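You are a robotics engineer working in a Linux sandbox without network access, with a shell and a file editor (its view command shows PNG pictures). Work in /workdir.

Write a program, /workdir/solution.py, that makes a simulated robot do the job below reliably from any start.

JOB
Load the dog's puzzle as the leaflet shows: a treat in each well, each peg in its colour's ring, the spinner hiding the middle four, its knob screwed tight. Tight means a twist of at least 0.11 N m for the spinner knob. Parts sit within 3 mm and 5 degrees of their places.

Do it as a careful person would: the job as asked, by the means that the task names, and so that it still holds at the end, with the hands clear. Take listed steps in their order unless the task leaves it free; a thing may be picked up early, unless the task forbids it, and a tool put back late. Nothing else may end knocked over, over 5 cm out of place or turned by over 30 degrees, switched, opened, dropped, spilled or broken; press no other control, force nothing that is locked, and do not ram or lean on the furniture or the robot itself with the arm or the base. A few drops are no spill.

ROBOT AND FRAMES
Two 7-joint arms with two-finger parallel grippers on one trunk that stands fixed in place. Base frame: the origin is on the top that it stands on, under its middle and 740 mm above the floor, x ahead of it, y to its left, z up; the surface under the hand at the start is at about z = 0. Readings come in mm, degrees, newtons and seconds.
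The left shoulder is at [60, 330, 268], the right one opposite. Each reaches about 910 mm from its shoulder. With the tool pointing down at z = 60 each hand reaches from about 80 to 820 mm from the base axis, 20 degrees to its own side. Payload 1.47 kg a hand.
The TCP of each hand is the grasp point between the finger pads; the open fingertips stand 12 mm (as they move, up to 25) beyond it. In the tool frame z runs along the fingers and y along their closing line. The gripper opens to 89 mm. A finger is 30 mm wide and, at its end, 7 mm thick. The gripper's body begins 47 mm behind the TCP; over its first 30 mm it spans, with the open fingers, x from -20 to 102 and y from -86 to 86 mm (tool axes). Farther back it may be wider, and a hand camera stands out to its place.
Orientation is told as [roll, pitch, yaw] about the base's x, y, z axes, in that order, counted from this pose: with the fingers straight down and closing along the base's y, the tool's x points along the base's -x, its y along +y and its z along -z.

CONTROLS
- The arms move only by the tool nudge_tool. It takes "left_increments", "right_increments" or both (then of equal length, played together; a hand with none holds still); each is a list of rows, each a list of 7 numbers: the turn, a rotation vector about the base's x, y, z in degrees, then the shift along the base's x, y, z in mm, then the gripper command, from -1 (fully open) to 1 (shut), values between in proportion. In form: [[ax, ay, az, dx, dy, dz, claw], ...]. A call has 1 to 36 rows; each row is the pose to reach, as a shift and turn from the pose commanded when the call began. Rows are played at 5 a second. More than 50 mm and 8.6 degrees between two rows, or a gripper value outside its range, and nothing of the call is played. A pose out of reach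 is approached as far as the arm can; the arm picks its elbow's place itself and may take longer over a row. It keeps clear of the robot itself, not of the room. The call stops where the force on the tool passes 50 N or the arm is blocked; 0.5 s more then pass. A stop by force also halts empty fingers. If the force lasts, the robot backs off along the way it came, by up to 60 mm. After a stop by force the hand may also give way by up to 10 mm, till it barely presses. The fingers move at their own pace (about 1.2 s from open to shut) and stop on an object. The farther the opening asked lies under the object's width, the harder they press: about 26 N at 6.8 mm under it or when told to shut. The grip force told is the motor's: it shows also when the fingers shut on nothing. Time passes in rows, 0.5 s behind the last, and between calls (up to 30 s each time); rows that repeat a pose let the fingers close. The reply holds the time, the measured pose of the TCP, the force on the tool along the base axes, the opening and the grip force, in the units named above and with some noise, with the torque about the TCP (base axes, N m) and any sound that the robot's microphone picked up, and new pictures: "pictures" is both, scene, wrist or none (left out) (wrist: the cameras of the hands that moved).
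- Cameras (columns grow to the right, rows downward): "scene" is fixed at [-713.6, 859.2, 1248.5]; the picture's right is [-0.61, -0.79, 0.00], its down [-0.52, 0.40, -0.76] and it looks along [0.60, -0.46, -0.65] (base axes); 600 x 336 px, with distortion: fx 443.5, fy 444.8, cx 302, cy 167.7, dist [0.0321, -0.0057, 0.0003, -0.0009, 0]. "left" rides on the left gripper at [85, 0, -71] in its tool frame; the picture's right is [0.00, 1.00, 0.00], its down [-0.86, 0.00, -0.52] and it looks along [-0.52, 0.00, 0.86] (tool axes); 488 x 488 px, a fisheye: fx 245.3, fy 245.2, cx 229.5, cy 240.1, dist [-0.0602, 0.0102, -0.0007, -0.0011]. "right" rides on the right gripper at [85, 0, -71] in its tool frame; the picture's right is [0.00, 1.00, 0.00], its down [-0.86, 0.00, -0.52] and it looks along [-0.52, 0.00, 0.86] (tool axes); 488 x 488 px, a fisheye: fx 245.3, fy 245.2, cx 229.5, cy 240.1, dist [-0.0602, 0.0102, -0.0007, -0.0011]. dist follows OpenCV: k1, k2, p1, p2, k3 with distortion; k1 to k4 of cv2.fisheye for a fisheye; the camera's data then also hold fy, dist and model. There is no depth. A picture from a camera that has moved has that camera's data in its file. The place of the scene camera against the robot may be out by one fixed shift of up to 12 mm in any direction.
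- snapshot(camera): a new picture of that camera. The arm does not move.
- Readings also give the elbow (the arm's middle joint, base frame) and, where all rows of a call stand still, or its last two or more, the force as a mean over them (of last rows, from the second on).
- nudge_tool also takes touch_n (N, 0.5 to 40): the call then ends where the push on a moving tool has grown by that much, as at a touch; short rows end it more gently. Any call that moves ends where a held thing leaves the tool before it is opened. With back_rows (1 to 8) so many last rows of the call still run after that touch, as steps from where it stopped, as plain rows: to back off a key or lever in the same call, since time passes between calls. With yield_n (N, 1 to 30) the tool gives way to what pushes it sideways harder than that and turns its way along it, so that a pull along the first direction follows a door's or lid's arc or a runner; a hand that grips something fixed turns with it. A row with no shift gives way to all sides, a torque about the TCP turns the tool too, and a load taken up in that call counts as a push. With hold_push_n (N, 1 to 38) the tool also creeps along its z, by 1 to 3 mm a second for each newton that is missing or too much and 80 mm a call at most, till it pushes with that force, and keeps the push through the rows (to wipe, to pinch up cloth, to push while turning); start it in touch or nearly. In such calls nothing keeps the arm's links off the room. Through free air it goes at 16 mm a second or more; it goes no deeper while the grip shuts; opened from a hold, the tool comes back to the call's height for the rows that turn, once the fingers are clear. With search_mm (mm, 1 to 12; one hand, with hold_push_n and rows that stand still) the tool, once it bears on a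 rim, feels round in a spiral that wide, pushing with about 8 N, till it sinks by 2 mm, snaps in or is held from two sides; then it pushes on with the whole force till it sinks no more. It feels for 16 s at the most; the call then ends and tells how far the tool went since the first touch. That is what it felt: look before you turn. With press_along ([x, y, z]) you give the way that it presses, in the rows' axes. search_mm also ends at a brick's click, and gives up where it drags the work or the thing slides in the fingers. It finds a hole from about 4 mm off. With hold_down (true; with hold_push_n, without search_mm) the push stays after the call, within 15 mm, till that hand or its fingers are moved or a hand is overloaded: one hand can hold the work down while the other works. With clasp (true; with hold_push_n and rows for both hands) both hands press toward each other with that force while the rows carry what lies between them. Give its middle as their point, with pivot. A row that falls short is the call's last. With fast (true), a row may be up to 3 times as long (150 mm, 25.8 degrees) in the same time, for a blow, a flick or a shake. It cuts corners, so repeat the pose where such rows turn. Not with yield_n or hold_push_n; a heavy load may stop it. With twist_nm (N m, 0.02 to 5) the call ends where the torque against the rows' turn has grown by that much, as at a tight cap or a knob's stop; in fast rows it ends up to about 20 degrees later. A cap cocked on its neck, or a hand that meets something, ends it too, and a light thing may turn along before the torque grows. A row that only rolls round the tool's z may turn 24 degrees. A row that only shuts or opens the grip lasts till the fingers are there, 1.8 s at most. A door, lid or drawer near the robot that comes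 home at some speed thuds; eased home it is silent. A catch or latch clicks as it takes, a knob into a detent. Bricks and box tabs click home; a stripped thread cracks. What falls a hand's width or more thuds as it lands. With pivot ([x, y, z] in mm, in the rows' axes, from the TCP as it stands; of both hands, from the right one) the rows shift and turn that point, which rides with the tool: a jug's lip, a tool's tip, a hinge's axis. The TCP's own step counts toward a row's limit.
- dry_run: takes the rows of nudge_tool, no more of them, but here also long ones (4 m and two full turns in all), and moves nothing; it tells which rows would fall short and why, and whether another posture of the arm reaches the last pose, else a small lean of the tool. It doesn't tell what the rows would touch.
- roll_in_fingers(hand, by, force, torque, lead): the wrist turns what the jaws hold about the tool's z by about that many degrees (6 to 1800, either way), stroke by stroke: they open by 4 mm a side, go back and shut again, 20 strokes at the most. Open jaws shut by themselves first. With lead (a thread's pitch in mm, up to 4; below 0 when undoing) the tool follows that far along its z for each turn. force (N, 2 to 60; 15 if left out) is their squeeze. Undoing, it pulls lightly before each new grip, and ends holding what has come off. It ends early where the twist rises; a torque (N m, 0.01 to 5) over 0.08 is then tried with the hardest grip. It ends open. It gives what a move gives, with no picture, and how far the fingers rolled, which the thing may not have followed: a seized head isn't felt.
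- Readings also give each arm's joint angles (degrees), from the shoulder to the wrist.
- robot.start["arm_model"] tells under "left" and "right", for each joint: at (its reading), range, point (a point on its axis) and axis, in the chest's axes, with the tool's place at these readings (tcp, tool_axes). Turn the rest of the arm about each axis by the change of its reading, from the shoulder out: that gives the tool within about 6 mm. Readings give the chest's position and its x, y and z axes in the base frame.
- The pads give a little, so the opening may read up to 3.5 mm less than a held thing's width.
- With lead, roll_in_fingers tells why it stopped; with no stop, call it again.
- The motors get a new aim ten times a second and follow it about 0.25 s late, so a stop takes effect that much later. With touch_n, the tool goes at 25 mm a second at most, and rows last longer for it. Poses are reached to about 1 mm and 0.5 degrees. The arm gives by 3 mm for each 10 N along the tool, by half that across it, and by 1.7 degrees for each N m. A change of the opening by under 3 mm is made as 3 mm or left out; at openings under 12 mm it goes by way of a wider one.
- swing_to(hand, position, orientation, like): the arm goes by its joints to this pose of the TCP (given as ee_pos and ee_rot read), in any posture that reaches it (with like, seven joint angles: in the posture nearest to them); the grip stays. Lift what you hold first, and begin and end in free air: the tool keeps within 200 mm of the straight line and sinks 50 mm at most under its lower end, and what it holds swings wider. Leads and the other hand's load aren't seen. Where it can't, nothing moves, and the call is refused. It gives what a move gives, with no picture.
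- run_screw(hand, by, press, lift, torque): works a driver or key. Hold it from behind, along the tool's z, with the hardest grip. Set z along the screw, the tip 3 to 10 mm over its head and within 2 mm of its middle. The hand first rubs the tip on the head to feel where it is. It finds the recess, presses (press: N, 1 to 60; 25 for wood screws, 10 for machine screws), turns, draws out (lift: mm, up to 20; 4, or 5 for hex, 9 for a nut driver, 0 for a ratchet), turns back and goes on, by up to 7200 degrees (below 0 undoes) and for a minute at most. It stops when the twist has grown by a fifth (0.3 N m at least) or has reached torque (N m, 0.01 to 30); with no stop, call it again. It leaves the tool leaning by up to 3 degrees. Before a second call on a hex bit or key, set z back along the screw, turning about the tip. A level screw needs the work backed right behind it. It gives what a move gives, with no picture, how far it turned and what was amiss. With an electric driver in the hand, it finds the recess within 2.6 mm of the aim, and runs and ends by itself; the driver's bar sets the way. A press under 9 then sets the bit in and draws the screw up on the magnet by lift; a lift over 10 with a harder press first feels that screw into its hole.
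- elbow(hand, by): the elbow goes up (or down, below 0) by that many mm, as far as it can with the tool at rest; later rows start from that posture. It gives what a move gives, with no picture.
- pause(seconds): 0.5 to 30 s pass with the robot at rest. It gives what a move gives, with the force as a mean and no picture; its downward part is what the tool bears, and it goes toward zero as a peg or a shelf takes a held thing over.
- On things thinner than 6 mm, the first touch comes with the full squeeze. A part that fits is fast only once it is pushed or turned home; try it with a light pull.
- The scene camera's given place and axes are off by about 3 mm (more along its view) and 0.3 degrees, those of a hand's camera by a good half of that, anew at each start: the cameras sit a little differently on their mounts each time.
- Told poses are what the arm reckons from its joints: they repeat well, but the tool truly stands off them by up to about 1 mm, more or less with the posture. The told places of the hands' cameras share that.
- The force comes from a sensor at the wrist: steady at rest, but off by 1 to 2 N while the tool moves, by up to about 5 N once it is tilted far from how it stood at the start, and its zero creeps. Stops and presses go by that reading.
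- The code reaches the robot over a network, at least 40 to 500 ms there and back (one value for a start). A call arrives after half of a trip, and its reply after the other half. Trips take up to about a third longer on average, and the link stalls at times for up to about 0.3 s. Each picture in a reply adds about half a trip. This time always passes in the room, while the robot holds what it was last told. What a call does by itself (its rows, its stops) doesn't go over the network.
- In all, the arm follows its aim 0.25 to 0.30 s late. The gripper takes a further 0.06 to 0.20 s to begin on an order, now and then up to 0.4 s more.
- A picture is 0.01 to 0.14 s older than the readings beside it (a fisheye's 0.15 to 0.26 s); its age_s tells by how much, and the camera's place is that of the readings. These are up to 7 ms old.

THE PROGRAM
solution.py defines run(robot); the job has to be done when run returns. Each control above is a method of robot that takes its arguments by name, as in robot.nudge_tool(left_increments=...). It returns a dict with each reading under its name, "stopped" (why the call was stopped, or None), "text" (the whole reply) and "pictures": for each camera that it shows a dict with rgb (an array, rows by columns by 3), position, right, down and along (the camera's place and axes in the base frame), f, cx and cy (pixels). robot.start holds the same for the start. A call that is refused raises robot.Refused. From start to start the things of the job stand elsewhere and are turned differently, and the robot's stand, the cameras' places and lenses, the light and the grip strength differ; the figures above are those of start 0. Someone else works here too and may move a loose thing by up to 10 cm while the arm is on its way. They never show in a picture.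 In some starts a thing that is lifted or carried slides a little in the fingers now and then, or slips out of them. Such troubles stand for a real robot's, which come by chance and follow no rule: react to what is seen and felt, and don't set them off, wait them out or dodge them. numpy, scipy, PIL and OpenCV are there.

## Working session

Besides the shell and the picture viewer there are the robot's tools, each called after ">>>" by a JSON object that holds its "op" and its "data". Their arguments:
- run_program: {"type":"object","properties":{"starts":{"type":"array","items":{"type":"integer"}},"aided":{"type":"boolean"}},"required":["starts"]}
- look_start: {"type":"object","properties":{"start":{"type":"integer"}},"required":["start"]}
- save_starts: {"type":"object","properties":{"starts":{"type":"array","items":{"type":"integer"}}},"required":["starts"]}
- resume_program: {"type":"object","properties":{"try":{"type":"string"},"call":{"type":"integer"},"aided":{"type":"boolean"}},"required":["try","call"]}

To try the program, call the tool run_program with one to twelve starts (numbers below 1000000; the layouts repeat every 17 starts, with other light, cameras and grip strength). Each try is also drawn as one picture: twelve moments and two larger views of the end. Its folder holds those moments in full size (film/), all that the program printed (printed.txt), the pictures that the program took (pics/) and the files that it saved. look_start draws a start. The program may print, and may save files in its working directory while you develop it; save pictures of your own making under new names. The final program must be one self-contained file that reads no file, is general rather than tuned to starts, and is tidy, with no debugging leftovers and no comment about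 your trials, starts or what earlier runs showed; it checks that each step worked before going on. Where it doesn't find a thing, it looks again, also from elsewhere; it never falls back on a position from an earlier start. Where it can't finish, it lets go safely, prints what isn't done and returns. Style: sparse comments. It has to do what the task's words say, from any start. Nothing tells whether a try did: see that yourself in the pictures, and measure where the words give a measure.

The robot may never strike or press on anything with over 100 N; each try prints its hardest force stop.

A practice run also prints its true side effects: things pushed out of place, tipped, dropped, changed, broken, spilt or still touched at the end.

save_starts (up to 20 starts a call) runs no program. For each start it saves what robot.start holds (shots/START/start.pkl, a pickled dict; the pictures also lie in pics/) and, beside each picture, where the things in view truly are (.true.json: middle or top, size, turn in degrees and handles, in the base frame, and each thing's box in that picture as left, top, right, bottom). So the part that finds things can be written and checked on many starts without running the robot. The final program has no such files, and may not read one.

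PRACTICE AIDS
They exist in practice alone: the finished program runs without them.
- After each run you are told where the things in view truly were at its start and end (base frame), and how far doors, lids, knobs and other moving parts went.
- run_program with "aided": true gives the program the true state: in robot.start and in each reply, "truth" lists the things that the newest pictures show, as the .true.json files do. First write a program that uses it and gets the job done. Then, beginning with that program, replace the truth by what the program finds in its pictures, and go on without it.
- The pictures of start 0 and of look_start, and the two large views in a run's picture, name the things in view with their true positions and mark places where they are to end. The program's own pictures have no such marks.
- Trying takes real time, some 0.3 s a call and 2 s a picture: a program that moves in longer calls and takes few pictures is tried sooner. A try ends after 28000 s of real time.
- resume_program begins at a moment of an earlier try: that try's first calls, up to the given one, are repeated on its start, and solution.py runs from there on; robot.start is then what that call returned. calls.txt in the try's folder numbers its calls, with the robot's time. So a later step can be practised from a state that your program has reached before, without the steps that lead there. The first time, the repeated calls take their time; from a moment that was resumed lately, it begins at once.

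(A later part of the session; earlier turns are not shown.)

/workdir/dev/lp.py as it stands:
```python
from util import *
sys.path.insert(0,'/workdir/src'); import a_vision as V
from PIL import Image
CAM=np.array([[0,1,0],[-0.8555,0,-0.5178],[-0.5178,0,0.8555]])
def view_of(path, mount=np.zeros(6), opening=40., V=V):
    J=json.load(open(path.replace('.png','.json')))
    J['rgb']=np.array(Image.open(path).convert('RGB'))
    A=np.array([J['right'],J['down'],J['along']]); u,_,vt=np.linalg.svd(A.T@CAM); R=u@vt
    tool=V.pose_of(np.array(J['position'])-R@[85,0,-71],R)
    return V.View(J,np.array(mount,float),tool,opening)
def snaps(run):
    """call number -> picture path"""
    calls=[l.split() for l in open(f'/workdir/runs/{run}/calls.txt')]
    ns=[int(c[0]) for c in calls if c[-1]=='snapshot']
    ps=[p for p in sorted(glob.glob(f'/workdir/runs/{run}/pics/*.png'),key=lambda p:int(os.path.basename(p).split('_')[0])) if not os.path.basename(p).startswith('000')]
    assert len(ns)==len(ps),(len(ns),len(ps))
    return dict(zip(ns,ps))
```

```bash
cd /workdir && sed -n 1,360p src/c_task.py
```

```text
# For each kind of part: its width, the height of the band that is gripped, and how far the fingertips reach past that.
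GRIPS = {'treat': (26.0, 8.0, 1.0), 'spinner': (31.0, 19.0, 9.0), 'knob': (32.5, 9.0, 5.0),
         **{colour: (30.5, 41.5, 14.5) for colour in COLOURS}}
# The (radius, height) of the cylinders that a standing part takes up.
TIERS = {'treat': [(13, 16)], 'knob': [(16, 19)], 'spinner': [(72, 8), (16, 28)], **{colour: [(23, 18), (15, 51)] for colour in COLOURS}}
LOOKOUTS = [(330, 330), (330, 110), (300, 520), (240, 60), (430, 400)]
SEARCH_GRID = list(itertools.product((320, 470, 160), (0, 160, -160, 320, -320, 500, -500)))
MIDDLE = np.zeros(2)
TILT_RANGE = (-55.0, 30.0)
LEAF_ORBIT, LEAF_WIDTH, LEAF_TOP = 46.5, 52.0, 7.4
THREAD_PITCH, SCREWING_Z = 1.25, 96.5
TIGHT_NM = 0.2
TRIES = 8


def by_faces(held):
    """Tells whether a part that lies so in the tool's frame has its axis along the fingers' closing line."""
    return abs(held[1, 2]) > 0.7


def grip_width(kind, held):
    return SHAPES[kind].height if by_faces(held) else GRIPS[kind][0]


def righting_tilt(held):
    """The tilt of the hand at which that part is upright."""
    return 0.0 if by_faces(held) else np.degrees(np.arctan2(-held[0, 2], -held[2, 2]))


class Puzzle:
    def __init__(self, robot):
        self.robot = robot
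        self.arms = [Arm(robot, 'left'), Arm(robot, 'right')]
        self.board = None
        self.rings = np.zeros((4, 4))
        self.seen = {kind: [] for kind in GRIPS}
        self.fitted = {}
        self.filled = set()
        self.failures = []
        # The kind of part being worked on, and its pose if it has been found fallen.
        self.kind, self.stray = 'treat', None
        # The arm in use, the kind of part that it holds, and that part's pose in the tool's frame.
        self.arm, self.load, self.held = self.arms[0], None, None
        self.askew = False

    # Seeing

    def carried(self, view):
        return [(SHAPES[self.load], view.tool @ self.held)] if self.load else []

    def on_the_board(self, board):
        return [(POST, board)] + [(SHAPES[kind], board @ pose) for kind, pose in self.fitted.items()]

    def see_board(self, view, focus=None):
        """Measures the board anew in this view; tells whether it was seen."""
        middle_open = 'spinner' not in self.fitted

        def refine(guess):
            others = self.carried(view) + self.on_the_board(guess)
            return fit(board_shape(middle_open), guess, [view], (8, 8, 0.5, 0.1, 0.1, 4), others=others, focus=focus)
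        pose, match = (None, 0) if self.board is None else refine(self.board)
        if match < 0.7:
            guess = spot_board(view, middle_open, self.carried(view))
            if guess is not None:
                if self.board is not None and abs(wrap(yaw_of(guess) - yaw_of(self.board))) > 90:
                    guess = guess @ upright((0, 0), 0, 180)
                pose, match = best_of([(pose, match), refine(guess)])
        if match < 0.55:
            return False
        anchor = np.r_[MIDDLE if focus is None else focus, BOARD_TOP]
        yaw = yaw_of(pose)
        self.board = upright((apply(pose, anchor) - turn('z', yaw) @ anchor)[:2], 0, yaw)
        return True

    def note(self, view):
        """Remembers the loose parts in this view, and gives them."""
        found = {kind: spot_knob(view) if kind == 'knob' else spot_part(view, kind) for kind in GRIPS if kind not in ('treat', self.load, *self.fitted)}
        found['treat'] = spot_treats(view, self.board)
        for kind, poses in found.items():
            for pose in poses:
                self.forget(kind, pose)
                self.seen[kind].append(pose)
        return found

    def forget(self, kind, pose):
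        self.seen[kind] = [p for p in self.seen[kind] if apart(p[:2, 3], pose[:2, 3]) > 22]

    def look(self, arm):
        view = arm.view()
        if self.see_board(view):
            self.rings += ring_shares(view, self.board)
        self.note(view)
        return view

    def survey(self, enough, arms=None, z=260.0):
        """Looks over the table from one place after another until enough() holds."""
        for (x, y), arm in itertools.product(LOOKOUTS, arms or self.arms):
            if enough():
                return
            self.use(arm)
            if arm.travel(arm.lookout(x, y, z)):
                self.look(arm)

    def look_round(self, xy):
        """Gives views of a place from three sides."""
        arm = min(self.arms, key=lambda a: abs(apart(xy, a.base) - 430) + 90 * (a is not self.arm))
        if not arm.calibrated:
            self.calibrate(arm)
        self.use(arm)
        arm.raise_elbow()
        xy = np.array([min(xy[0], 490), xy[1]])
        xy = arm.base + np.clip(apart(xy, arm.base), FREE_RADIUS + 10, 600) * heading(arm.bearing(xy))
        arm.asked_opening = FULL_OPENING
        rolls = np.array([45, 165, 285]) + 15 * (len(self.failures) % 3)
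        return [self.look(arm) for roll in (rolls if arm.roll_of(arm.stance()) < 180 else rolls[::-1])
                if arm.travel(np.r_[xy, TRAVEL_Z, arm.yaw_for(xy, roll), 0])]

    def examine(self, xy):
        """Searches round a place for a fallen part of the kind being worked on."""
        kind, self.stray = self.kind, None
        views = self.look_round(xy)
        if len(views) < 2:
            return
        self.seen[kind] = [pose for pose in self.seen[kind] if apart(pose[:2, 3], views[0].tool[:2, 3]) > 150 or
                           fit(SHAPES[kind], pose, views, (4, 4, 0, 0, 0, 0), (5, 3, 2))[1] > 0.65]
        if kind != 'treat' and any(apart(pose[:2, 3], xy) < 150 for pose in self.seen[kind]):
            return
        self.stray = find_stray(kind, views, self.board, self.on_the_board(self.board), self.columns())
        if kind == 'treat' and self.stray is None:
            for well in set(map(tuple, WELLS)) - self.filled:
                if apart(self.site(well), xy) < 140:
                    self.settle(well, views)

    def calibrate(self, arm):
        """Finds how the hand's camera sits, by looking at the board from several sides."""
        self.use(arm)
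        views = []
        for roll, z in ((40, 190), (100, TRAVEL_Z), (170, TRAVEL_Z), (240, TRAVEL_Z)):
            middle = self.board[:2, 3]
            yaw = arm.yaw_for(middle, roll)
            if arm.travel(np.r_[middle + 25 * heading(yaw), z, yaw, 0]):
                before, view = self.board, arm.view()
                if self.see_board(view):
                    views = views + [view] if apart(before[:2, 3], self.board[:2, 3]) < 9 else [view]
                    self.note(view)
        if len(views) >= 3:
            mount, match = calibrate(views, self.board, 'spinner' not in self.fitted)
            if match > 0.6:
                arm.mount, arm.calibrated = mount, True

    # Choosing stances

    def use(self, arm):
        """Makes this the working arm, with the other one out of the way."""
        self.arm = arm
        for other in self.arms:
            if other is not arm:
                other.park()

    def site(self, spot, z=0.0):
        return apply(self.board, np.r_[spot, z])

    def columns(self, ignore=None):
        """(x, y, radius, top) of all that stands on the table, but for the board and the part at ignore."""
        parts = [(kind, pose) for kind, poses in self.seen.items() for pose in poses] + \
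                [(kind, self.board @ pose) for kind, pose in self.fitted.items()]
        return [(*arm.base, 76, 330) for arm in self.arms] + [(0, 0, 62, 999), (*self.board[:2, 3], 6, POST_TOP)] + \
               [(*pose[:2, 3], radius, pose[2, 3] + top) for kind, pose in parts for radius, top in TIERS[kind]
                if ignore is None or apart(pose[:2, 3], ignore) > 15]

    def crowding(self, stance, opening, ignore=None, over_board=False):
        """A penalty that grows as the hand comes near anything."""
        spheres = gripper_spheres(opening)
        centres, radii = apply(tool_pose(stance), spheres[:, :3]), spheres[:, 3]
        gaps = [np.min(np.hypot(np.maximum(np.hypot(*(centres[:, :2] - (x, y)).T) - radius, 0),
                                np.maximum(centres[:, 2] - top, 0)) - radii) for x, y, radius, top in self.columns(ignore)]
        if not over_board:
            outside = abs(apply(np.linalg.inv(self.board), centres)) - np.r_[BOARD_HALF, BOARD_TOP]
            gaps.append(np.min(np.linalg.norm(np.maximum(outside, 0), axis=1) - radii))
        # The leaflet leans back behind the parts.
        foot = max(530.0, stance[0] + 45)
        gaps.append(np.min((foot + 0.5 * centres[:, 2] - centres[:, 0]) * 0.89 - radii))
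        return float(np.sum(np.maximum(15 - np.array(gaps), 0) ** 2) / 10)

    @staticmethod
    def strain(arm, stance):
        """A penalty for stances at the limits of the arm or far from where it is."""
        reach, bend = np.transpose([arm.wrist(stance), arm.wrist(at_height(stance, TRAVEL_Z))])
        roll = arm.roll_of(stance)
        return max(0, max(reach) - 615) + max(0, 150 - min(reach)) + 3 * max(0, 27 - min(bend)) + \
            0.3 * max(0, abs(roll - 180) - 145) + 0.01 * abs(roll - arm.roll_of(arm.stance()))

    def grasp_stance(self, kind, pose, yaw, tilt):
        """The stance for taking a part, at the nearest yaw that suits it."""
        (_, band, depth), lean = GRIPS[kind], lean_of(pose)
        point = apply(pose, [0, 0, band])
        ground = max(SHAPES[kind].levels(pose)[0] + LEAF_TOP * (kind == 'spinner'), BOARD_TOP * on_board(self.board, point))
        if 6 < lean < 174:
            period = 90 if kind in ('treat', 'knob') and 60 < lean < 120 else 180
            yaw += wrap(np.degrees(np.arctan2(pose[1, 2], pose[0, 2])) - yaw, period)
            depth = depth if lean < 45 else 8.0
        elif kind in SYMMETRY:
            # Each pad meets two lobes of the knob, or a flat of the spinner's hub.
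            yaw += wrap(yaw_of(pose) + 22.5 - yaw, 45)
        if not on_board(self.board, point):
            # Close to the board's side, the fingers are set off from it.
            local = apply(np.linalg.inv(self.board), point)[:2]
            away = self.board[:2, :2] @ (local - np.clip(local, -BOARD_HALF, BOARD_HALF))
            point[:2] += heading(yaw) * (heading(yaw) @ away) * max(0, 20 / np.linalg.norm(away) - 1)
        along = tool_pose([0, 0, 0, yaw, tilt])[:3, 2]
        tips = point + depth * along
        tips[2] = max(tips[2], ground + 2 + 14 * abs(np.sin(np.radians(tilt))))
        return np.r_[tips - along * fingertip(GRIPS[kind][0]), yaw, tilt]

    def grasps(self, kind, pose, target):
        """(penalty, arm, stance) for the ways to take a part."""
        xy, options = apply(pose, [0, 0, GRIPS[kind][1]])[:2], []
        for arm in self.arms:
            # Near its own foot an arm has to lean the hand, with the camera outward.
            radius = min(apart(xy, arm.base), apart(target, arm.base) + 30)
            lean = 0.0 if radius > 222 else min(4 + (222 - radius) * 0.19, 27.0)
            detour = 25 * (apart(target, arm.base) > 690) + 10 * (not arm.calibrated) + 0.3 * lean + \
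                0.1 * max(0, -arm.side * xy[1] - 120) + 10 * (kind == 'knob' and lean > 0)
            rolls, tilts = range(20, 341, 10) if lean == 0 else range(165, 196, 15), [lean]
            if lean_of(pose) > 6:
                rolls, tilts = range(45, 360, 90), range(-50, 31, 10)
            for roll, tilt in itertools.product(rolls, tilts):
                stance = self.grasp_stance(kind, pose, arm.yaw_for(xy, roll), tilt)
                held = np.linalg.inv(tool_pose(stance)) @ pose
                penalty = detour + self.strain(arm, stance) + \
                    self.crowding(stance, grip_width(kind, held) + 16, pose[:2, 3], on_board(self.board, xy))
                if lean_of(pose) > 6:
                    righting = righting_tilt(held)
                    penalty += 0.6 * abs(righting - np.clip(righting, *TILT_RANGE)) + (1 if kind == 'spinner' else 0.1) * abs(righting) + \
                        (40 + 0.2 * abs(tilt)) * by_faces(held)
                options.append((penalty, arm, stance))
        return sorted(options, key=lambda option: option[0])

    def placing_stance(self, point, yaw):
        """The stance at which the held part has its foot at this point, and is as upright as the wrist allows."""
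        tilt = np.clip(righting_tilt(self.held), *TILT_RANGE)
        return np.r_[point - tool_pose([0, 0, 0, yaw, tilt])[:3, :3] @ self.held[:3, 3], yaw, tilt]

    def fitting_stance(self, spot, z, yaw):
        """The same for a place on the board; for the spinner, at the nearest yaw that lays its leaves over the wells."""
        if self.load == 'spinner':
            yaw += wrap(yaw_of(self.board) - yaw_of(tool_pose(self.placing_stance(np.zeros(3), yaw)) @ self.held), 90)
        return self.placing_stance(self.site(spot, z), yaw)

    def approach(self, options):
        """Travels to above the best of these stances that its arm can reach, and gives it."""
        def alike(arm, stance, others, angle):
            return sum(a is arm and apart(s, stance) < 40 and np.abs(s[3:] - stance[3:]).max() < angle for a, s in others)
        tried = []
        for _, arm, stance in sorted(options, key=lambda option: option[0] + 15 * alike(*option[1:], self.failures, 30)):
            if sum(a is arm for a, _ in tried) >= 9 or alike(arm, stance, tried, 19):
                continue
            tried.append((arm, stance))
            self.use(arm)
            arm.raise_elbow()
            path = arm.route(stance)
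            arrived = arm.can_reach(path + line(path[-1], stance)) and arm.travel(stance)
            self.check_grip()
            if arrived:
                return stance
        raise Trouble('out of reach')

    # Taking a part

    def find(self, kind):
        """The pose of a loose part of this kind; a fallen one comes first."""
        self.kind = kind
        self.survey(lambda: self.stray is not None or self.seen[kind])
        for xy in SEARCH_GRID:
            if self.stray is None and not self.seen[kind]:
                self.examine(xy)
        if self.stray is not None:
            return self.stray
        if not self.seen[kind]:
            raise Trouble('not found')
        if kind == 'treat':
            return max(self.seen[kind], key=lambda p: min(apart(p[:2, 3], arm.base) for arm in self.arms) + 99 * p[2, 3])
        return self.seen[kind][-1]

    def hover_over(self, kind, pose, target):
        """Brings an open hand over the part, following it if it was moved. Gives its pose, the stance for it and the view."""
        for _ in range(4):
            options = self.grasps(kind, pose, target)
            if not options[0][1].calibrated:
                self.calibrate(options[0][1])
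            for arm in self.arms:
                arm.asked_opening = GRIPS[kind][0] + 24
            self.forget(kind, pose)
            stance = self.approach(options)
            view = self.arm.view()
            found = self.note(view)[kind]
            if pose is self.stray:
                return pose, stance, view
            if not found:
                raise Trouble('not where it was')
            expected, pose = pose, min(found, key=lambda p: apart(p[:2, 3], pose[:2, 3]))
            if apart(expected[:2, 3], pose[:2, 3]) < 15:
                return pose, self.grasp_stance(kind, pose, *stance[3:]), view
        raise Trouble('it keeps moving')

    def pick(self, kind, target):
        """Takes a part of this kind and lifts it."""
        pose, stance, far = self.hover_over(kind, self.find(kind), target)
        arm, shape, fallen = self.arm, SHAPES[kind], pose is self.stray
        self.stray = None
        tips = apply(tool_pose(stance), [(x, 0, fingertip(GRIPS[kind][0])) for x in (-14, 14)])[:, 2].min()
        rise = apply(pose, shape.lumps[-1])[:, 2].max() + 12 - tips
        if not (arm.move(at_height(stance, max(stance[2] + rise, 90))) and arm.move(at_height(stance, stance[2] + rise), 5, touch_n=6)):
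            raise Trouble('the hand met something')
        near = arm.view()
        self.forget(kind, pose)
        if kind == 'treat' and not fallen:
            pose = fit(shape, pose, [far, near], (5, 5, 5, 0, 0, 0))[0]
            pose[2, 3] = min((0.0, TRAY_FLOOR, BOARD_TOP), key=lambda z: abs(z - pose[2, 3]))
        spread = (1, 1, 0, 0, 0, 2) if fallen else (5, 5, 0, 0, 0, 20 * (kind in SYMMETRY))
        pose, match = fit(shape, pose, [near], spread, (3, 2) if fallen else (8, 5, 3, 2))
        if match < (0.25 if fallen else 0.5):
            raise Trouble('not where it was')
        stance = self.grasp_stance(kind, pose, *stance[3:])
        above = at_height(stance, stance[2] + rise - 4)
        arm.asked_opening = grip_width(kind, np.linalg.inv(tool_pose(stance)) @ pose) + 14
        arm.play(line(arm.stance(), above, 5) + [above] * 4 * fallen + line(above, stance, 5), touch_n=5)
        short = arm.stance()[2] - stance[2]
        if short > (7.5 if lean_of(pose) > 45 else 2.5):
            raise Trouble('the fingers met something')
        if short > 2.5:
            arm.move(arm.stance() + [0, 0, 1.5, 0, 0])
        arm.grip(0)
        self.load, self.held = kind, np.linalg.inv(arm.tool()) @ pose
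        self.held[1, 3] -= apply(self.held, [0, 0, GRIPS[kind][1]])[1]
        self.askew = lean_of(pose) > 6
        self.see_held(standing=True)
        arm.rise()
        self.check_grip()

    def fetch(self, kind, target):
        """Takes a part, and takes it anew until it is held squarely by a hand that reaches the target."""
        for _ in range(5):
            if not self.load:
                self.pick(kind, target)
            if not (self.askew or apart(target, self.arm.base) > 700 or kind == 'knob' and lean_of(self.held) < 177):
                return
            self.set_down(target)
        raise Trouble('no good grip')

    def check_grip(self):
        if self.load and abs(self.arm.read('opening') - grip_width(self.load, self.held) + 1.7) > 5:
            self.load = None
            raise Trouble('it is not in the fingers')

    def see_held(self, standing=False):
        """Measures anew how the part lies in the fingers, and gives the view."""
        self.check_grip()
```

```bash
cd /workdir && sed -n 360,700p src/c_task.py
```

```text
        self.check_grip()
        view, shape = self.arm.view(), SHAPES[self.load]
        frame, spin = turn('z', self.arm.stance()[3]), 5 * (self.load in SYMMETRY)
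        pose = view.tool @ self.held
        if standing:
            slid, match = fit(shape, pose, [view], (3, 1, 0, 0, 0, spin), (6, 4, 3, 2), frame=frame)
        else:
            # A carried part may slide down; a shift across is believed only where it explains the picture clearly better.
            slid, match = best_of(fit(shape, pose_of([0, 0, -drop]) @ pose, [view], (0, 0.5, 4, 0, 0, spin), (5, 3, 2), frame=frame)
                                  for drop in (0, 4, 8))
            shifted, better = fit(shape, slid, [view], (4, 0.5, 4, 0, 0, spin), frame=frame)
            if better > max(match + 0.15, 0.75):
                slid, match = shifted, better
        if match > 0.4:
            self.held = np.linalg.inv(view.tool) @ slid
        return view

    def foot(self):
        return (self.arm.tool() @ self.held)[2, 3]

    def let_go(self):
        self.arm.grip(self.arm.read('opening') + 13.5)
        self.load = None
        self.arm.rise()

    def set_down(self, target):
        """Stands the held part on a bare spot, from where an upright hand can take it to the target."""
        arm, kind = self.arm, self.load
        radius, columns = TIERS[kind][0][0], np.array(self.columns())

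        def awkwardness(arm, xy):
            return max(0, abs(apart(xy, arm.base) - 450) - 190)

        def penalty(xy):
            room = min(np.min(np.hypot(*(columns[:, :2] - xy).T) - columns[:, 2]), 520 - xy[0],
                       np.max(abs(apply(np.linalg.inv(self.board), [*xy, 0])[:2]) - BOARD_HALF)) - radius
            return 3 * max(0, 45 - room) + awkwardness(arm, xy) + 0.03 * apart(xy, arm.stance()) + \
                min(awkwardness(a, xy) + awkwardness(a, target) for a in self.arms)
        spots = sorted(map(np.array, itertools.product(range(160, 481, 20), range(-560, 561, 20))), key=penalty)
        for _ in range(8):
            xy = spots[0]
            spots = [spot for spot in spots if apart(spot, xy) > 70]
            stances = [self.placing_stance(np.r_[xy, 0], arm.yaw_for(xy, roll)) for roll in range(20, 341, 20)]
            stance = self.approach([(self.strain(arm, s) + self.crowding(s, GRIPS[kind][0] + 12), arm, s) for s in stances])
            view = self.see_held()
            pixels = view.project(lathe([(r, 0) for r in np.linspace(5, radius + 22, 6)], xy))
            visible = view.sample(view.clear * (1 - view.cover(self.carried(view), 4)), pixels) > 0.99
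            if np.sum(visible & (view.sample(view.mask('bare'), pixels) < 0.5)) > 0.06 * visible.sum():
                continue
            arm.move(self.placing_stance(np.r_[xy, -3], stance[3]), 5, touch_n=3)
            self.check_grip()
            pose = arm.tool() @ self.held
            if SHAPES[kind].levels(pose)[0] < (10 if self.askew else 6):
                self.let_go()
                if self.askew:
                    return self.examine(xy)
                return self.seen[kind].append(upright(xy, 0, yaw_of(pose)))
            arm.rise()
        raise Trouble('no free spot')

    # Putting a part in its place

    def bring(self, kind, spot, hover, seat):
        """Fetches a part, and centres it with its foot at the height hover over its place on the board."""
        self.fetch(kind, self.site(spot))
        arm = self.arm
        for _ in range(4):
            point, options = self.site(spot), []
            for roll in range(20, 341, 10):
                stance = self.fitting_stance(spot, seat, arm.yaw_for(point, roll))
                blind = 0.03 * apart(apply(tool_pose(stance), [85, 0, -71]), self.board[:2, 3])
                unwound = 0.1 * abs(roll - 180 - 140 * arm.side) * (kind == 'knob')
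                options.append((self.strain(arm, stance) + self.crowding(stance, GRIPS[kind][0] + 12, point, True) + blind + unwound,
                                arm, stance))
            self.approach(options)
            if not self.see_board(self.see_held()):
                self.survey(lambda: self.see_board(arm.view()), [arm])
            elif apart(point, self.site(spot)) < 15:
                return self.align(spot, hover)
        raise Trouble('the board keeps moving')

    def align(self, spot, z):
        """Centres the part over its place with its foot at this height, by what the camera sees of both."""
        arm = self.arm
        for _ in range(4):
            stance = self.fitting_stance(spot, z, arm.stance()[3])
            arm.play(line(arm.stance(), stance, 20) + [stance])
            if not self.see_board(self.see_held(), spot):
                raise Trouble('the board is not in sight')
            miss = self.fitting_stance(spot, z, arm.stance()[3]) - arm.stance()
            if np.linalg.norm(miss[:3]) < 2.5 and np.linalg.norm(miss[3:]) < 3:
                return
            if np.linalg.norm(miss[:2]) > 15:
                break
        raise Trouble('it does not come over its place')

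    def lower(self, spot, z, force):
        """Lowers the part straight into its place, until its foot is at this height or it touches."""
        arm = self.arm
        goal = self.fitting_stance(spot, z, arm.stance()[3])
        arm.play([at_height(goal, arm.stance()[2])] + line(at_height(goal, arm.stance()[2]), goal, 3), touch_n=force)
        self.check_grip()

    def insert(self, spot, mouth, seat):
        """Lowers the part to its seat, and feels for the way in if it bears on the rim."""
        for search in (False, True, False, True):
            self.lower(spot, seat - 3, 4)
            if search and self.foot() > seat + 2:
                self.arm.play([self.arm.stance()] * 3, hold_push_n=8, search_mm=3, press_along=[0, 0, -1])
                self.check_grip()
            if self.foot() < seat + 2:
                return
            self.arm.move(at_height(self.arm.stance(), self.arm.stance()[2] + mouth + 4 - self.foot()), 10)
            self.align(spot, mouth + 4)
        raise Trouble('it does not go in')

    def put_treat(self, well):
        if tuple(well) in self.filled:
            return
        self.bring('treat', well, BOARD_TOP + 6, BOARD_TOP - 6)
        tips = apply(self.arm.aim, [(x, 0, fingertip(24)) for x in (-14, 14)])[:, 2].min()
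        self.lower(well, self.foot() - (tips - BOARD_TOP - 0.5), 2)
        self.let_go()
        if not lies_flat(self.look(self.arm), self.site(well)):
            raise Trouble('the treat is not seen flat in its well')
        self.filled.add(tuple(well))

    def settle(self, well, views):
        """Finds out whether this well holds a treat, and tips it over until it lies flat."""
        for _ in range(10):
            centre = self.site(well)[:2]
            pose = find_in_well(views, centre, self.on_the_board(self.board))
            if pose is None:
                return
            if lean_of(pose) == 0:
                return self.filled.add(well)
            self.tip_over(pose, centre)
            views = self.look_round(centre)
        raise Trouble('a treat does not lie flat')

    def tip_over(self, pose, centre):
        """Pushes high up on the face of a treat in a well, with a corner of the shut fingers."""
        normal, inward = pose[:3, 2], np.r_[centre - apply(pose, [0, 0, 8])[:2], 0]
        normal = normal * np.sign(normal[2] if abs(normal[2]) > 0.25 else -normal @ inward)
        way = -normal[:2] / np.linalg.norm(normal[:2])
        spot = apply(pose, [0, 0, 8]) + 8 * normal + 9 * np.r_[way * normal[2], np.linalg.norm(normal[:2])]
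        start, end = (np.r_[centre + way * np.clip(way @ (p[:2] - centre), -11.5, 11.5), max(p[2], LEDGE + 1.5)]
                      for p in (spot + 9 * normal, spot - 24 * normal))
        options = []
        for arm, roll in itertools.product(self.arms, (90, 270)):
            yaw = arm.yaw_for(centre, roll)
            stance = np.r_[0, 0, 0, yaw + wrap(np.degrees(np.arctan2(way[1], way[0])) - yaw, 180), -45]
            stance[:3] = start - apply(tool_pose(stance), [-15, 0, fingertip(0)])
            options.append((self.strain(arm, stance) + self.crowding(stance, 0, None, True) + 30 * (arm is not self.arm), arm, stance))
            arm.asked_opening = 0
        stance = self.approach(options)
        arm, goal = self.arm, stance + np.r_[end - start, 0, 0]
        arm.move(at_height(stance, stance[2] + 25), 20)
        if not arm.move(stance, 3, touch_n=2):
            # The corner has landed on the treat, and drags it over by its top.
            stance[2] = arm.stance()[2] - 1.2
            goal[2] = min(goal[2], stance[2]) if abs(normal[2]) > 0.25 else stance[2] - 1
        arm.play([stance] + line(stance, goal, 1.0), touch_n=12)
        arm.rise()

    def measure(self, view, kind):
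        """A fitted part's pose on the board, as this view shows it, or None."""
        others = [(SHAPES[other], self.board @ pose) for other, pose in self.fitted.items()
                  if other != kind and (kind == 'spinner' or other != 'spinner')]
        spread = (0.3, 0.3, 4, 0.3, 0.3, 15 * (kind in SYMMETRY))
        guesses = [self.board @ self.fitted[kind] @ upright(MIDDLE, 0, yaw) for yaw in range(0, SYMMETRY.get(kind, 1), 15)]
        pose, match = best_of(fit(SHAPES[kind], guess, [view], spread, others=others) for guess in guesses)
        return np.linalg.inv(self.board) @ pose if match > 0.25 else None

    def put_on(self, kind, spot, mouth, seat):
        self.bring(kind, spot, mouth + 6, seat)
        self.insert(spot, mouth, seat)
        self.fitted[kind] = upright(spot, seat)
        self.seen[kind] = []
        self.let_go()
        pose = self.measure(self.look(self.arm), kind)
        if pose is None or abs(pose[2, 3] - seat) > 4:
            del self.fitted[kind]
            raise Trouble('it is not seated')

    def put_peg(self, colour):
        wells = max(itertools.permutations(range(4)), key=lambda wells: self.rings[range(4), wells].sum())
        self.put_on(colour, CORNER_WELLS[wells[COLOURS.index(colour)]], BOARD_TOP, LEDGE)

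    def overlook(self):
        """Gives a view from above the board's middle."""
        middle = self.site(MIDDLE, TRAVEL_Z)
        if apart(self.arm.stance(), middle) > 60:
            stances = [(arm, np.r_[middle, arm.yaw_for(middle, roll), 0]) for arm in self.arms for roll in range(20, 341, 20)]
            self.approach([(self.strain(arm, stance) + 20 * (arm is not self.arm), arm, stance) for arm, stance in stances])
        return self.look(self.arm)

    def square_spinner(self):
        """Checks that the leaves lie over the wells; if not, takes one leaf by its sides and leads it there."""
        for _ in range(4):
            pose = self.measure(self.overlook(), 'spinner')
            if pose is None:
                raise Trouble('the spinner is not in sight')
            error = wrap(yaw_of(pose), 90)
            if abs(error) < 2:
                return
            options = []
            for arm, leaf in itertools.product(self.arms, range(45, 360, 90)):
                point = self.site(LEAF_ORBIT * heading(leaf + error), BOARD_TOP + 2 + fingertip(LEAF_WIDTH))
                for facing in (0, 180):
                    middle = arm.yaw_for(point, 180)
                    stance = np.r_[point, middle + wrap(yaw_of(self.board) + leaf + error + facing - middle), 0]
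                    penalty = self.strain(arm, stance) + self.crowding(stance, LEAF_WIDTH + 12, self.site(MIDDLE), True)
                    options.append((penalty + 20 * (arm is not self.arm), arm, stance))
                arm.asked_opening = LEAF_WIDTH + 12
            stance = self.approach(options)
            arm, middle = self.arm, self.site(MIDDLE)
            arm.move(at_height(stance, 95))
            if not arm.move(stance, 5, touch_n=4):
                raise Trouble('the fingers met something')
            arm.grip(LEAF_WIDTH - 2)
            arm.play([np.r_[middle + turn('z', -angle) @ (stance[:3] - middle), stance[3] - angle, 0]
                      for angle in np.r_[np.linspace(0, error, 2 + int(abs(error) / 4)), error]], touch_n=10)
            arm.grip(LEAF_WIDTH + 12)
            arm.rise()
        raise Trouble('the spinner does not stay over the wells')

    def put_knob(self):
        if 'knob' in self.fitted:
            self.overlook()
            self.arm.grip(GRIPS['knob'][0] + 14)
        else:
            self.bring('knob', MIDDLE, POST_TOP + 5, POST_SHOULDER)
            self.insert(MIDDLE, POST_TOP, POST_TOP - 3)
            self.load, self.seen['knob'], self.fitted['knob'] = None, [], upright(MIDDLE, POST_SHOULDER)
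            stance = self.arm.stance()
            sweep = min(300.0, 160 + self.arm.side * (self.arm.roll_of(stance) - 180))
            self.arm.play(line(stance, stance - [0, 0, 0, sweep, 0], swing=12), hold_push_n=4, twist_nm=0.1)
        if not any(self.turn_knob(1800, TIGHT_NM) and self.knob_is_tight() for _ in range(5)):
            raise Trouble('the knob does not get tight')
        self.let_go()
        pose = self.measure(self.look(self.arm), 'knob')
        if pose is not None and pose[2, 3] > POST_SHOULDER + 4.5:
            self.turn_knob(-400, 2 * TIGHT_NM)
            raise Trouble('the knob jams on its thread')

    def turn_knob(self, angle, torque):
        """Rolls the knob on its post; tells whether it came to a stop."""
        arm = self.arm
        if arm.read('opening') > GRIPS['knob'][0] + 5:
            arm.move(np.r_[self.site(MIDDLE, SCREWING_Z), arm.stance()[3], 0], 5, touch_n=6)
            arm.grip(0)
        if abs(arm.read('opening') - GRIPS['knob'][0]) > 6:
            del self.fitted['knob']
            raise Trouble('the knob is not on its post')
        arm.take(self.robot.roll_in_fingers(hand=arm.name, by=angle, force=15, torque=torque, lead=THREAD_PITCH * np.sign(angle).item()))
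        return bool(arm.reply['stopped'])

    def knob_is_tight(self):
        """Turns the knob on, degree by degree, to read how hard it resists."""
        arm = self.arm
        arm.grip(0)
        for _ in range(20):
            arm.play([arm.stance() - [0, 0, 0, 1.5, 0]] * 2)
            if arm.read('ft_torque')[2] >= TIGHT_NM:
                return True
        return False

    # The job

    def recover(self, keep_load):
        """Gets the hand clear after a failed step, and looks for the part if it is no longer held."""
        arm = self.arm
        self.failures.append((arm, arm.stance()))
        if self.load:
            arm.rise()
            self.check_grip()
            if not keep_load:
                self.set_down(self.site(MIDDLE))
            return
        self.let_go()
        if self.board is not None and self.kind not in self.fitted:
            self.examine(arm.stance()[:2])

    def attempt(self, step, *arguments):
        for count in range(TRIES):
            try:
                if count:
                    self.recover(keep_load=count % 2)
                step(*arguments)
                return True
            except (Trouble, self.robot.Refused, ValueError, cv2.error) as trouble:
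                print(f'Retrying: {trouble}')
        return False

    def find_board(self):
        for arm in self.arms:
            self.look(arm)
        self.survey(lambda: self.board is not None and len(self.seen['treat']) >= 6 and all(self.seen.values()))
        for z in (190.0, 330.0):
            self.survey(lambda: self.board is not None, z=z)
        if self.board is None:
            raise Trouble('the board is not found')

    def withdraw(self):
        """Stands down what is still held, and takes both hands clear."""
        if self.load:
            try:
                self.set_down(self.site(MIDDLE))
            except Trouble:
                self.arm.move(at_height(self.arm.stance(), 20), 5, touch_n=3)
        if self.load or self.arm.stance()[2] < TRAVEL_Z - 5:
            self.let_go()
        for arm in self.arms:
            arm.park()

    def work(self):
        """Does the steps in their order; gives the names of those that are left undone."""
        steps = [('finding the board', self.find_board)] + \
                [('a treat in a middle well', self.put_treat, well) for well in MIDDLE_WELLS] + \
                [('the spinner', self.put_on, 'spinner', MIDDLE, POST_TOP, BOARD_TOP), ('the knob', self.put_knob),
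                 ('the turn of the spinner', self.square_spinner)] + \
                [('a treat in a corner well', self.put_treat, well) for well in CORNER_WELLS] + \
                [(f'the {colour} peg', self.put_peg, colour) for colour in COLOURS] + \
                [('the turn of the spinner', self.square_spinner)]
        while steps and self.attempt(*steps[0][1:]):
            steps.pop(0)
        return [step[0] for step in steps]


def run(robot):
    puzzle = Puzzle(robot)
    undone = puzzle.work()
    try:
        puzzle.withdraw()
    except robot.Refused:
        undone.append('taking the hands clear')
    print('Not done: ' + ', '.join(undone) if undone else 'The puzzle is loaded.')
```

```bash
cd /workdir && cat dev/seg.sh; dev/seg.sh 021_start11 300 325 230; cat dev/show.py
```

```text
#!/bin/bash
# seg.sh RUN from to [width] : log lines between two call numbers, without the board fits
awk -v a=$2 -v b=$3 '/^#[0-9]+ /{n=substr($1,2)+0} n>=a && n<=b' runs/$1/log.txt | grep -v "refine board\|raise_elbow" | sed 's/<pick<fetch<bring//; s/<put_on//; s/<put_peg//; s/<_work//; s/stopped in row/STOP/' | cut -c1-${4:-170}
#300 t618.2 r move<insert  p[393.3, -367.1, 88.2] r[0.1, 0.5, -127.0] F[0.1, 0.1, -0.5] T-0.01 w28.8/21.8 J3=5.7 
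#301 t619.5 r align<insert  p[393.7, -370.3, 87.8] r[0.0, -0.1, -127.0] F[-0.1, 0.5, -0.4] T-0.02 w28.8/21.9 J3=5.7 
   fit see_held yellow [ 393.74 -369.83   41.37] yaw 164.7 lean 0.0 d[ 0.   -0.03  2.19] m0.59
   fit see_held yellow [ 393.74 -369.82   41.35] yaw 164.7 lean 0.0 d[ 0.   -0.04  6.18] m0.59
   fit see_held yellow [ 393.42 -369.58   34.34] yaw 164.7 lean 0.0 d[ 0.   -0.44  3.17] m0.49
   fit see_held yellow [ 392.42 -371.79   36.52] yaw 164.7 lean 0.0 d[ 2.36  0.12 -4.85] m0.69
#303 t621.8 r lower<insert {'touch_n': 4} p[394.8, -370.7, 86.5] r[0.0, 0.0, -127.0] F[0.2, 1.2, 0.2] T-0.02 w28.8/21.5 J3=5.6 STOP 4 (right hand): the force on the tool changed by as much as was asked; the 
#304 t622.9 r move<insert  p[394.0, -371.4, 86.8] r[0.1, 0.0, -127.0] F[0.5, 0.7, 0.8] T-0.01 w28.8/21.6 J3=5.5 
#305 t624.2 r align<insert  p[393.4, -370.9, 86.7] r[0.1, 0.0, -127.0] F[1.1, 0.1, 0.2] T-0.01 w28.8/21.6 J3=5.6 
   fit see_held yellow [ 393.42 -370.31   40.38] yaw 164.7 lean 0.1 d[ 0.   -0.17  0.11] m0.58
   fit see_held yellow [ 393.41 -370.3    40.35] yaw 164.7 lean 0.1 d[ 0.   -0.18  4.08] m0.58
   fit see_held yellow [ 393.56 -370.41   32.27] yaw 164.7 lean 0.1 d[0. 0. 0.] m0.00
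   fit see_held yellow [ 392.02 -372.27   35.43] yaw 164.7 lean 0.1 d[ 2.4   0.06 -4.95] m0.69
#307 t626.3 r lower<insert {'touch_n': 4} p[393.6, -370.8, 86.6] r[0.0, 0.0, -127.0] F[0.8, 0.0, 0.1] T-0.02 w28.8/21.9 J3=5.5 STOP 3 (right hand): the force on the tool changed by as much as was asked; the 
#308 t638.7 r insert {'hold_push_n': 8, 'search_mm': 3, 'press_along': [0, 0, -1]} p[396.6, -364.3, 79.2] r[1.0, -0.6, -125.9] F[0.3, 0.2, 1.2] T-0.01 w28.8/21.6 J3=6.4 STOP 3 (right hand): it sank and bears again, or is held from
#309 t639.8 r move<insert  p[396.6, -364.4, 86.3] r[0.0, -0.5, -125.9] F[0.4, 0.2, -0.4] T-0.02 w28.8/21.9 J3=5.9 
#310 t641.1 r align<insert  p[394.2, -371.0, 85.8] r[0.1, 0.0, -125.8] F[0.3, 0.4, -0.4] T-0.01 w28.8/21.8 J3=5.0 
   fit see_held yellow [ 394.21 -370.41   39.48] yaw 165.9 lean 0.1 d[0. 0. 0.] m0.00
   fit see_held yellow [ 394.21 -370.41   35.48] yaw 165.9 lean 0.1 d[0. 0. 0.] m0.00
   fit see_held yellow [ 394.27 -370.45   32.51] yaw 165.9 lean 0.1 d[-0.    0.08  1.03] m0.24
   fit see_held yellow [ 389.46 -377.15   30.67] yaw 165.9 lean 0.1 d[ 8.25  0.03 -1.85] m0.73
Retrying: it does not go in
#312 t643.2 r move<rise<recover  p[393.6, -371.1, 144.7] r[0.1, 0.0, -125.8] F[0.3, 0.2, -0.9] T-0.01 w28.8/22.1 J3=4.3 
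#314 t646.9 r travel<approach<bring  p[394.9, -370.4, 145.6] r[0.1, -0.1, -66.8] F[0.3, 0.4, -0.5] T-0.02 w28.8/21.6 J3=-5.3 
   fit see_held yellow [ 394.66 -370.06  104.58] yaw -135.1 lean 0.1 d[0.   0.25 5.3 ] m0.44
   fit see_held yellow [ 394.09 -370.31   95.22] yaw -135.1 lean 0.1 d[-0.   -0.37 -0.06] m0.33
   fit see_held yellow [ 394.43 -370.16   91.28] yaw -135.1 lean 0.1 d[0. 0. 0.] m0.00
   fit see_held yellow [ 396.89 -377.37   90.48] yaw -135.1 lean 0.1 d[  7.59  -0.82 -14.1 ] m0.72
#316 t649.4 r align<bring  p[394.3, -370.6, 83.9] r[0.0, -0.1, -66.9] F[-1.5, 0.9, 3.5] T-0.02 w28.8/21.6 J3=-6.0 
   fit see_held yellow [ 393.66 -370.43   43.04] yaw -135.2 lean 0.0 d[ 0.   -0.36  0.16] m0.40
   fit see_held yellow [ 393.74 -370.4    42.92] yaw -135.2 lean 0.0 d[ 0.   -0.28  4.04] m0.43
   fit see_held yellow [ 394.23 -370.19   34.01] yaw -135.2 lean 0.0 d[-0.    0.25 -0.87] m0.27
   fit see_held yellow [ 394.46 -373.96   36.72] yaw -135.2 lean 0.0 d[ 3.55 -0.73 -6.2 ] m0.59
#318 t651.5 r lower<insert {'touch_n': 4} p[394.2, -370.7, 83.9] r[0.0, -0.1, -66.9] F[-0.6, 0.4, 0.9] T-0.02 w28.8/21.5 J3=-6.0 STOP 3 (right hand): the force on the tool changed by as much as was asked; the 
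#319 t652.6 r move<insert  p[394.5, -370.4, 83.8] r[-0.1, -0.3, -66.9] F[-4.8, -0.7, 8.0] T-0.02 w28.8/21.7 J3=-5.9 
#320 t653.9 r align<insert  p[394.5, -370.2, 83.5] r[-0.1, -0.2, -66.8] F[-5.7, 1.3, 12.5] T-0.01 w28.8/22.4 J3=-5.9 
   fit see_held yellow [ 393.76 -370.16   43.02] yaw -135.1 lean 0.1 d[ 0.   -0.15  0.5 ] m0.38
   fit see_held yellow [ 394.04 -370.04   42.63] yaw -135.1 lean 0.1 d[0.   0.15 4.11] m0.45
   fit see_held yellow [ 393.9  -370.1    33.58] yaw -135.1 lean 0.1 d[-0.    0.   -0.94] m0.35
   fit see_held yellow [ 396.36 -378.1    27.42] yaw -135.1 lean 0.1 d[  8.32  -1.04 -15.21] m0.96
#322 t655.8 r align<insert  p[391.5, -362.8, 90.8] r[0.1, -0.1, -66.8] F[0.4, -0.1, -0.5] T-0.02 w28.8/22.3 J3=-5.3 
   fit see_held yellow [ 393.38 -370.58   34.71] yaw -135.1 lean 0.1 d[ 0.   -0.13  0.  ] m0.58
   fit see_held yellow [ 393.32 -370.61   34.54] yaw -135.1 lean 0.1 d[-0.   -0.2   3.84] m0.58
   fit see_held yellow [ 392.92 -370.78   33.61] yaw -135.1 lean 0.1 d[-0.   -0.64  6.91] m0.64
   fit see_held yellow [ 394.18 -371.86   33.56] yaw -135.1 lean 0.1 d[ 1.49  0.73 -0.05] m0.71
#324 t657.7 r align<insert  p[392.7, -362.6, 97.4] r[0.1, -0.1, -66.8] F[0.0, -0.1, -0.3] T-0.01 w28.8/22.0 J3=-5.2 
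   fit see_held yellow [ 394.43 -370.45   41.05] yaw -135.1 lean 0.1 d[0.   0.35 0.84] m0.96
   fit see_held yellow [ 394.43 -370.45   41.04] yaw -135.1 lean 0.1 d[0.   0.34 4.83] m0.96
   fit see_held yellow [ 394.34 -370.48   40.8 ] yaw -135.1 lean 0.1 d[0.   0.25 8.59] m0.70
   fit see_held yellow [ 394.59 -370.59   40.83] yaw -135.1 lean 0.1 d[ 0.19  0.09 -0.23] m0.96
"""usage: show.py run call call ... -> /tmp/m.png"""
from lp import *
S=snaps(sys.argv[1]); ns=[min(S,key=lambda k:abs(k-int(a))) for a in sys.argv[2:]]
ims=[]
for n in ns:
    im=np.array(Image.open(S[n]).convert('RGB')); cv2.putText(im,f'#{n}',(4,18),0,.6,(255,255,0),2); ims.append(im)
mont(ims,min(len(ims),3 if len(ims)<7 else 4),'/tmp/m.png',1 if len(ims)>2 else 1.6)
```

View /workdir/start0/pics/000_scene.png

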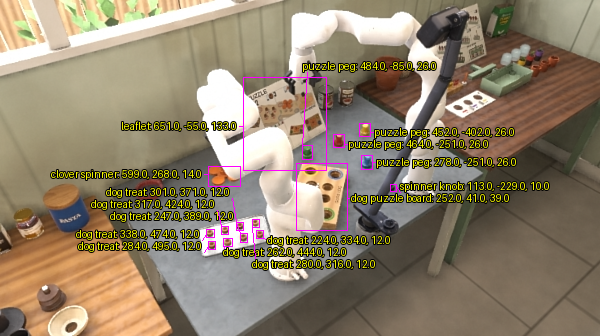

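```bash
cd /workdir && dev/seg.sh 021_start11 283 299 190; cd dev && python3 show.py 021_start11 290 294 296 302 311 321
```

```text
#284 t591.0 r move<rise  p[308.8, -481.0, 145.1] r[0.0, -0.1, 68.3] F[-0.3, 0.5, -0.3] T-0.01 w29.1/21.8 J3=20.8 
#285 dry right hand would fall short: row 23, 24, 25, 26, 27, 28, 29, 30 (row 23: joint 2, 7 at its end (1 is at the shoulder); short by 2.0 mm and 42.0 degrees; another posture of the arm r
#286 dry right hand would fall short: row 26, 27, 28, 29, 30 (row 26: joint 2, 7 at its end (1 is at the shoulder); short by 1.0 mm and 39.0 degrees; another posture of the arm reaches the l
#287 dry right hand would fall short: row 21, 22, 23, 24, 25, 26 (row 21: joint 2, 7 at its end (1 is at the shoulder); short by 1.0 mm and 40.0 degrees; another posture of the arm reaches t
#288 dry right hand would fall short: row 28, 29, 30 (row 28: joint 2, 7 at its end (1 is at the shoulder); short by 2.0 mm and 43.0 degrees; another posture of the arm reaches the last pose
#290 t599.1 r travel<approach<bring  p[393.2, -370.8, 144.9] r[-0.1, -0.2, -126.9] F[0.2, 0.3, -0.2] T-0.01 w29.1/21.9 J3=6.0 
   fit see_held yellow [ 393.29 -370.46   97.18] yaw 164.8 lean 0.1 d[ 0.   -0.47  3.98] m0.50
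   fit see_held yellow [ 393.79 -370.84   94.37] yaw 164.8 lean 0.1 d[0.   0.17 5.17] m0.25
   fit see_held yellow [ 393.68 -370.76   84.8 ] yaw 164.8 lean 0.1 d[ 0.    0.02 -0.4 ] m0.20
   fit see_held yellow [ 391.86 -371.86   93.33] yaw 164.8 lean 0.1 d[ 1.97 -0.3  -3.85] m0.68
#292 t601.4 r align<bring  p[393.1, -370.9, 89.2] r[-0.1, -0.3, -127.0] F[0.4, 0.2, 0.0] T-0.01 w29.1/22.3 J3=6.2 
   fit see_held yellow [ 393.03 -370.54   41.13] yaw 164.7 lean 0.2 d[ 0.   -0.14 -0.35] m0.57
   fit see_held yellow [ 393.02 -370.54   41.11] yaw 164.7 lean 0.2 d[ 0.   -0.14  3.63] m0.57
   fit see_held yellow [ 393.02 -370.54   41.09] yaw 164.7 lean 0.2 d[ 0.   -0.15  7.61] m0.57
   fit see_held yellow [ 392.27 -371.61   38.43] yaw 164.7 lean 0.2 d[ 1.31  0.04 -2.7 ] m0.64
#294 t603.8 r lower<insert {'touch_n': 4} p[394.4, -371.1, 87.0] r[-0.1, -0.2, -127.0] F[0.2, 0.4, 0.3] T-0.02 w29.1/21.9 J3=6.1 STOP 4 (right hand): the force on the tool changed by as much
#295 t604.9 r move<insert  p[394.3, -370.9, 87.5] r[-0.1, -0.2, -127.0] F[0.5, 0.0, -0.1] T-0.02 w29.1/21.9 J3=6.1 
#296 t606.2 r align<insert  p[393.7, -370.2, 87.6] r[0.0, 0.3, -127.0] F[0.6, 0.1, -0.5] T-0.02 w29.1/22.0 J3=5.9 
   fit see_held yellow [ 393.97 -369.48   38.98] yaw 164.7 lean 0.4 d[ 0.   -0.03 -0.56] m0.61
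   fit see_held yellow [ 393.97 -369.48   38.96] yaw 164.7 lean 0.4 d[ 0.   -0.03  3.42] m0.61
   fit see_held yellow [ 393.77 -369.32   34.18] yaw 164.7 lean 0.4 d[ 0.   -0.28  2.65] m0.45
   fit see_held yellow [ 393.2  -370.61   36.09] yaw 164.7 lean 0.4 d[ 1.37  0.06 -2.89] m0.70
#298 t609.0 r lower<insert {'touch_n': 4} p[394.2, -370.3, 77.8] r[0.0, 0.2, -127.0] F[-0.1, 0.1, 0.3] T-0.01 w29.1/21.8 J3=5.9 STOP 7 (right hand): the force on the tool changed by as much 
#299 t616.9 r insert {'hold_push_n': 8, 'search_mm': 3, 'press_along': [0, 0, -1]} p[393.6, -367.7, 78.2] r[1.1, 0.4, -127.0] F[0.8, 0.4, 0.5] T-0.02 w28.8/21.4 J3=6.1 STOP 3 (right hand): i
```

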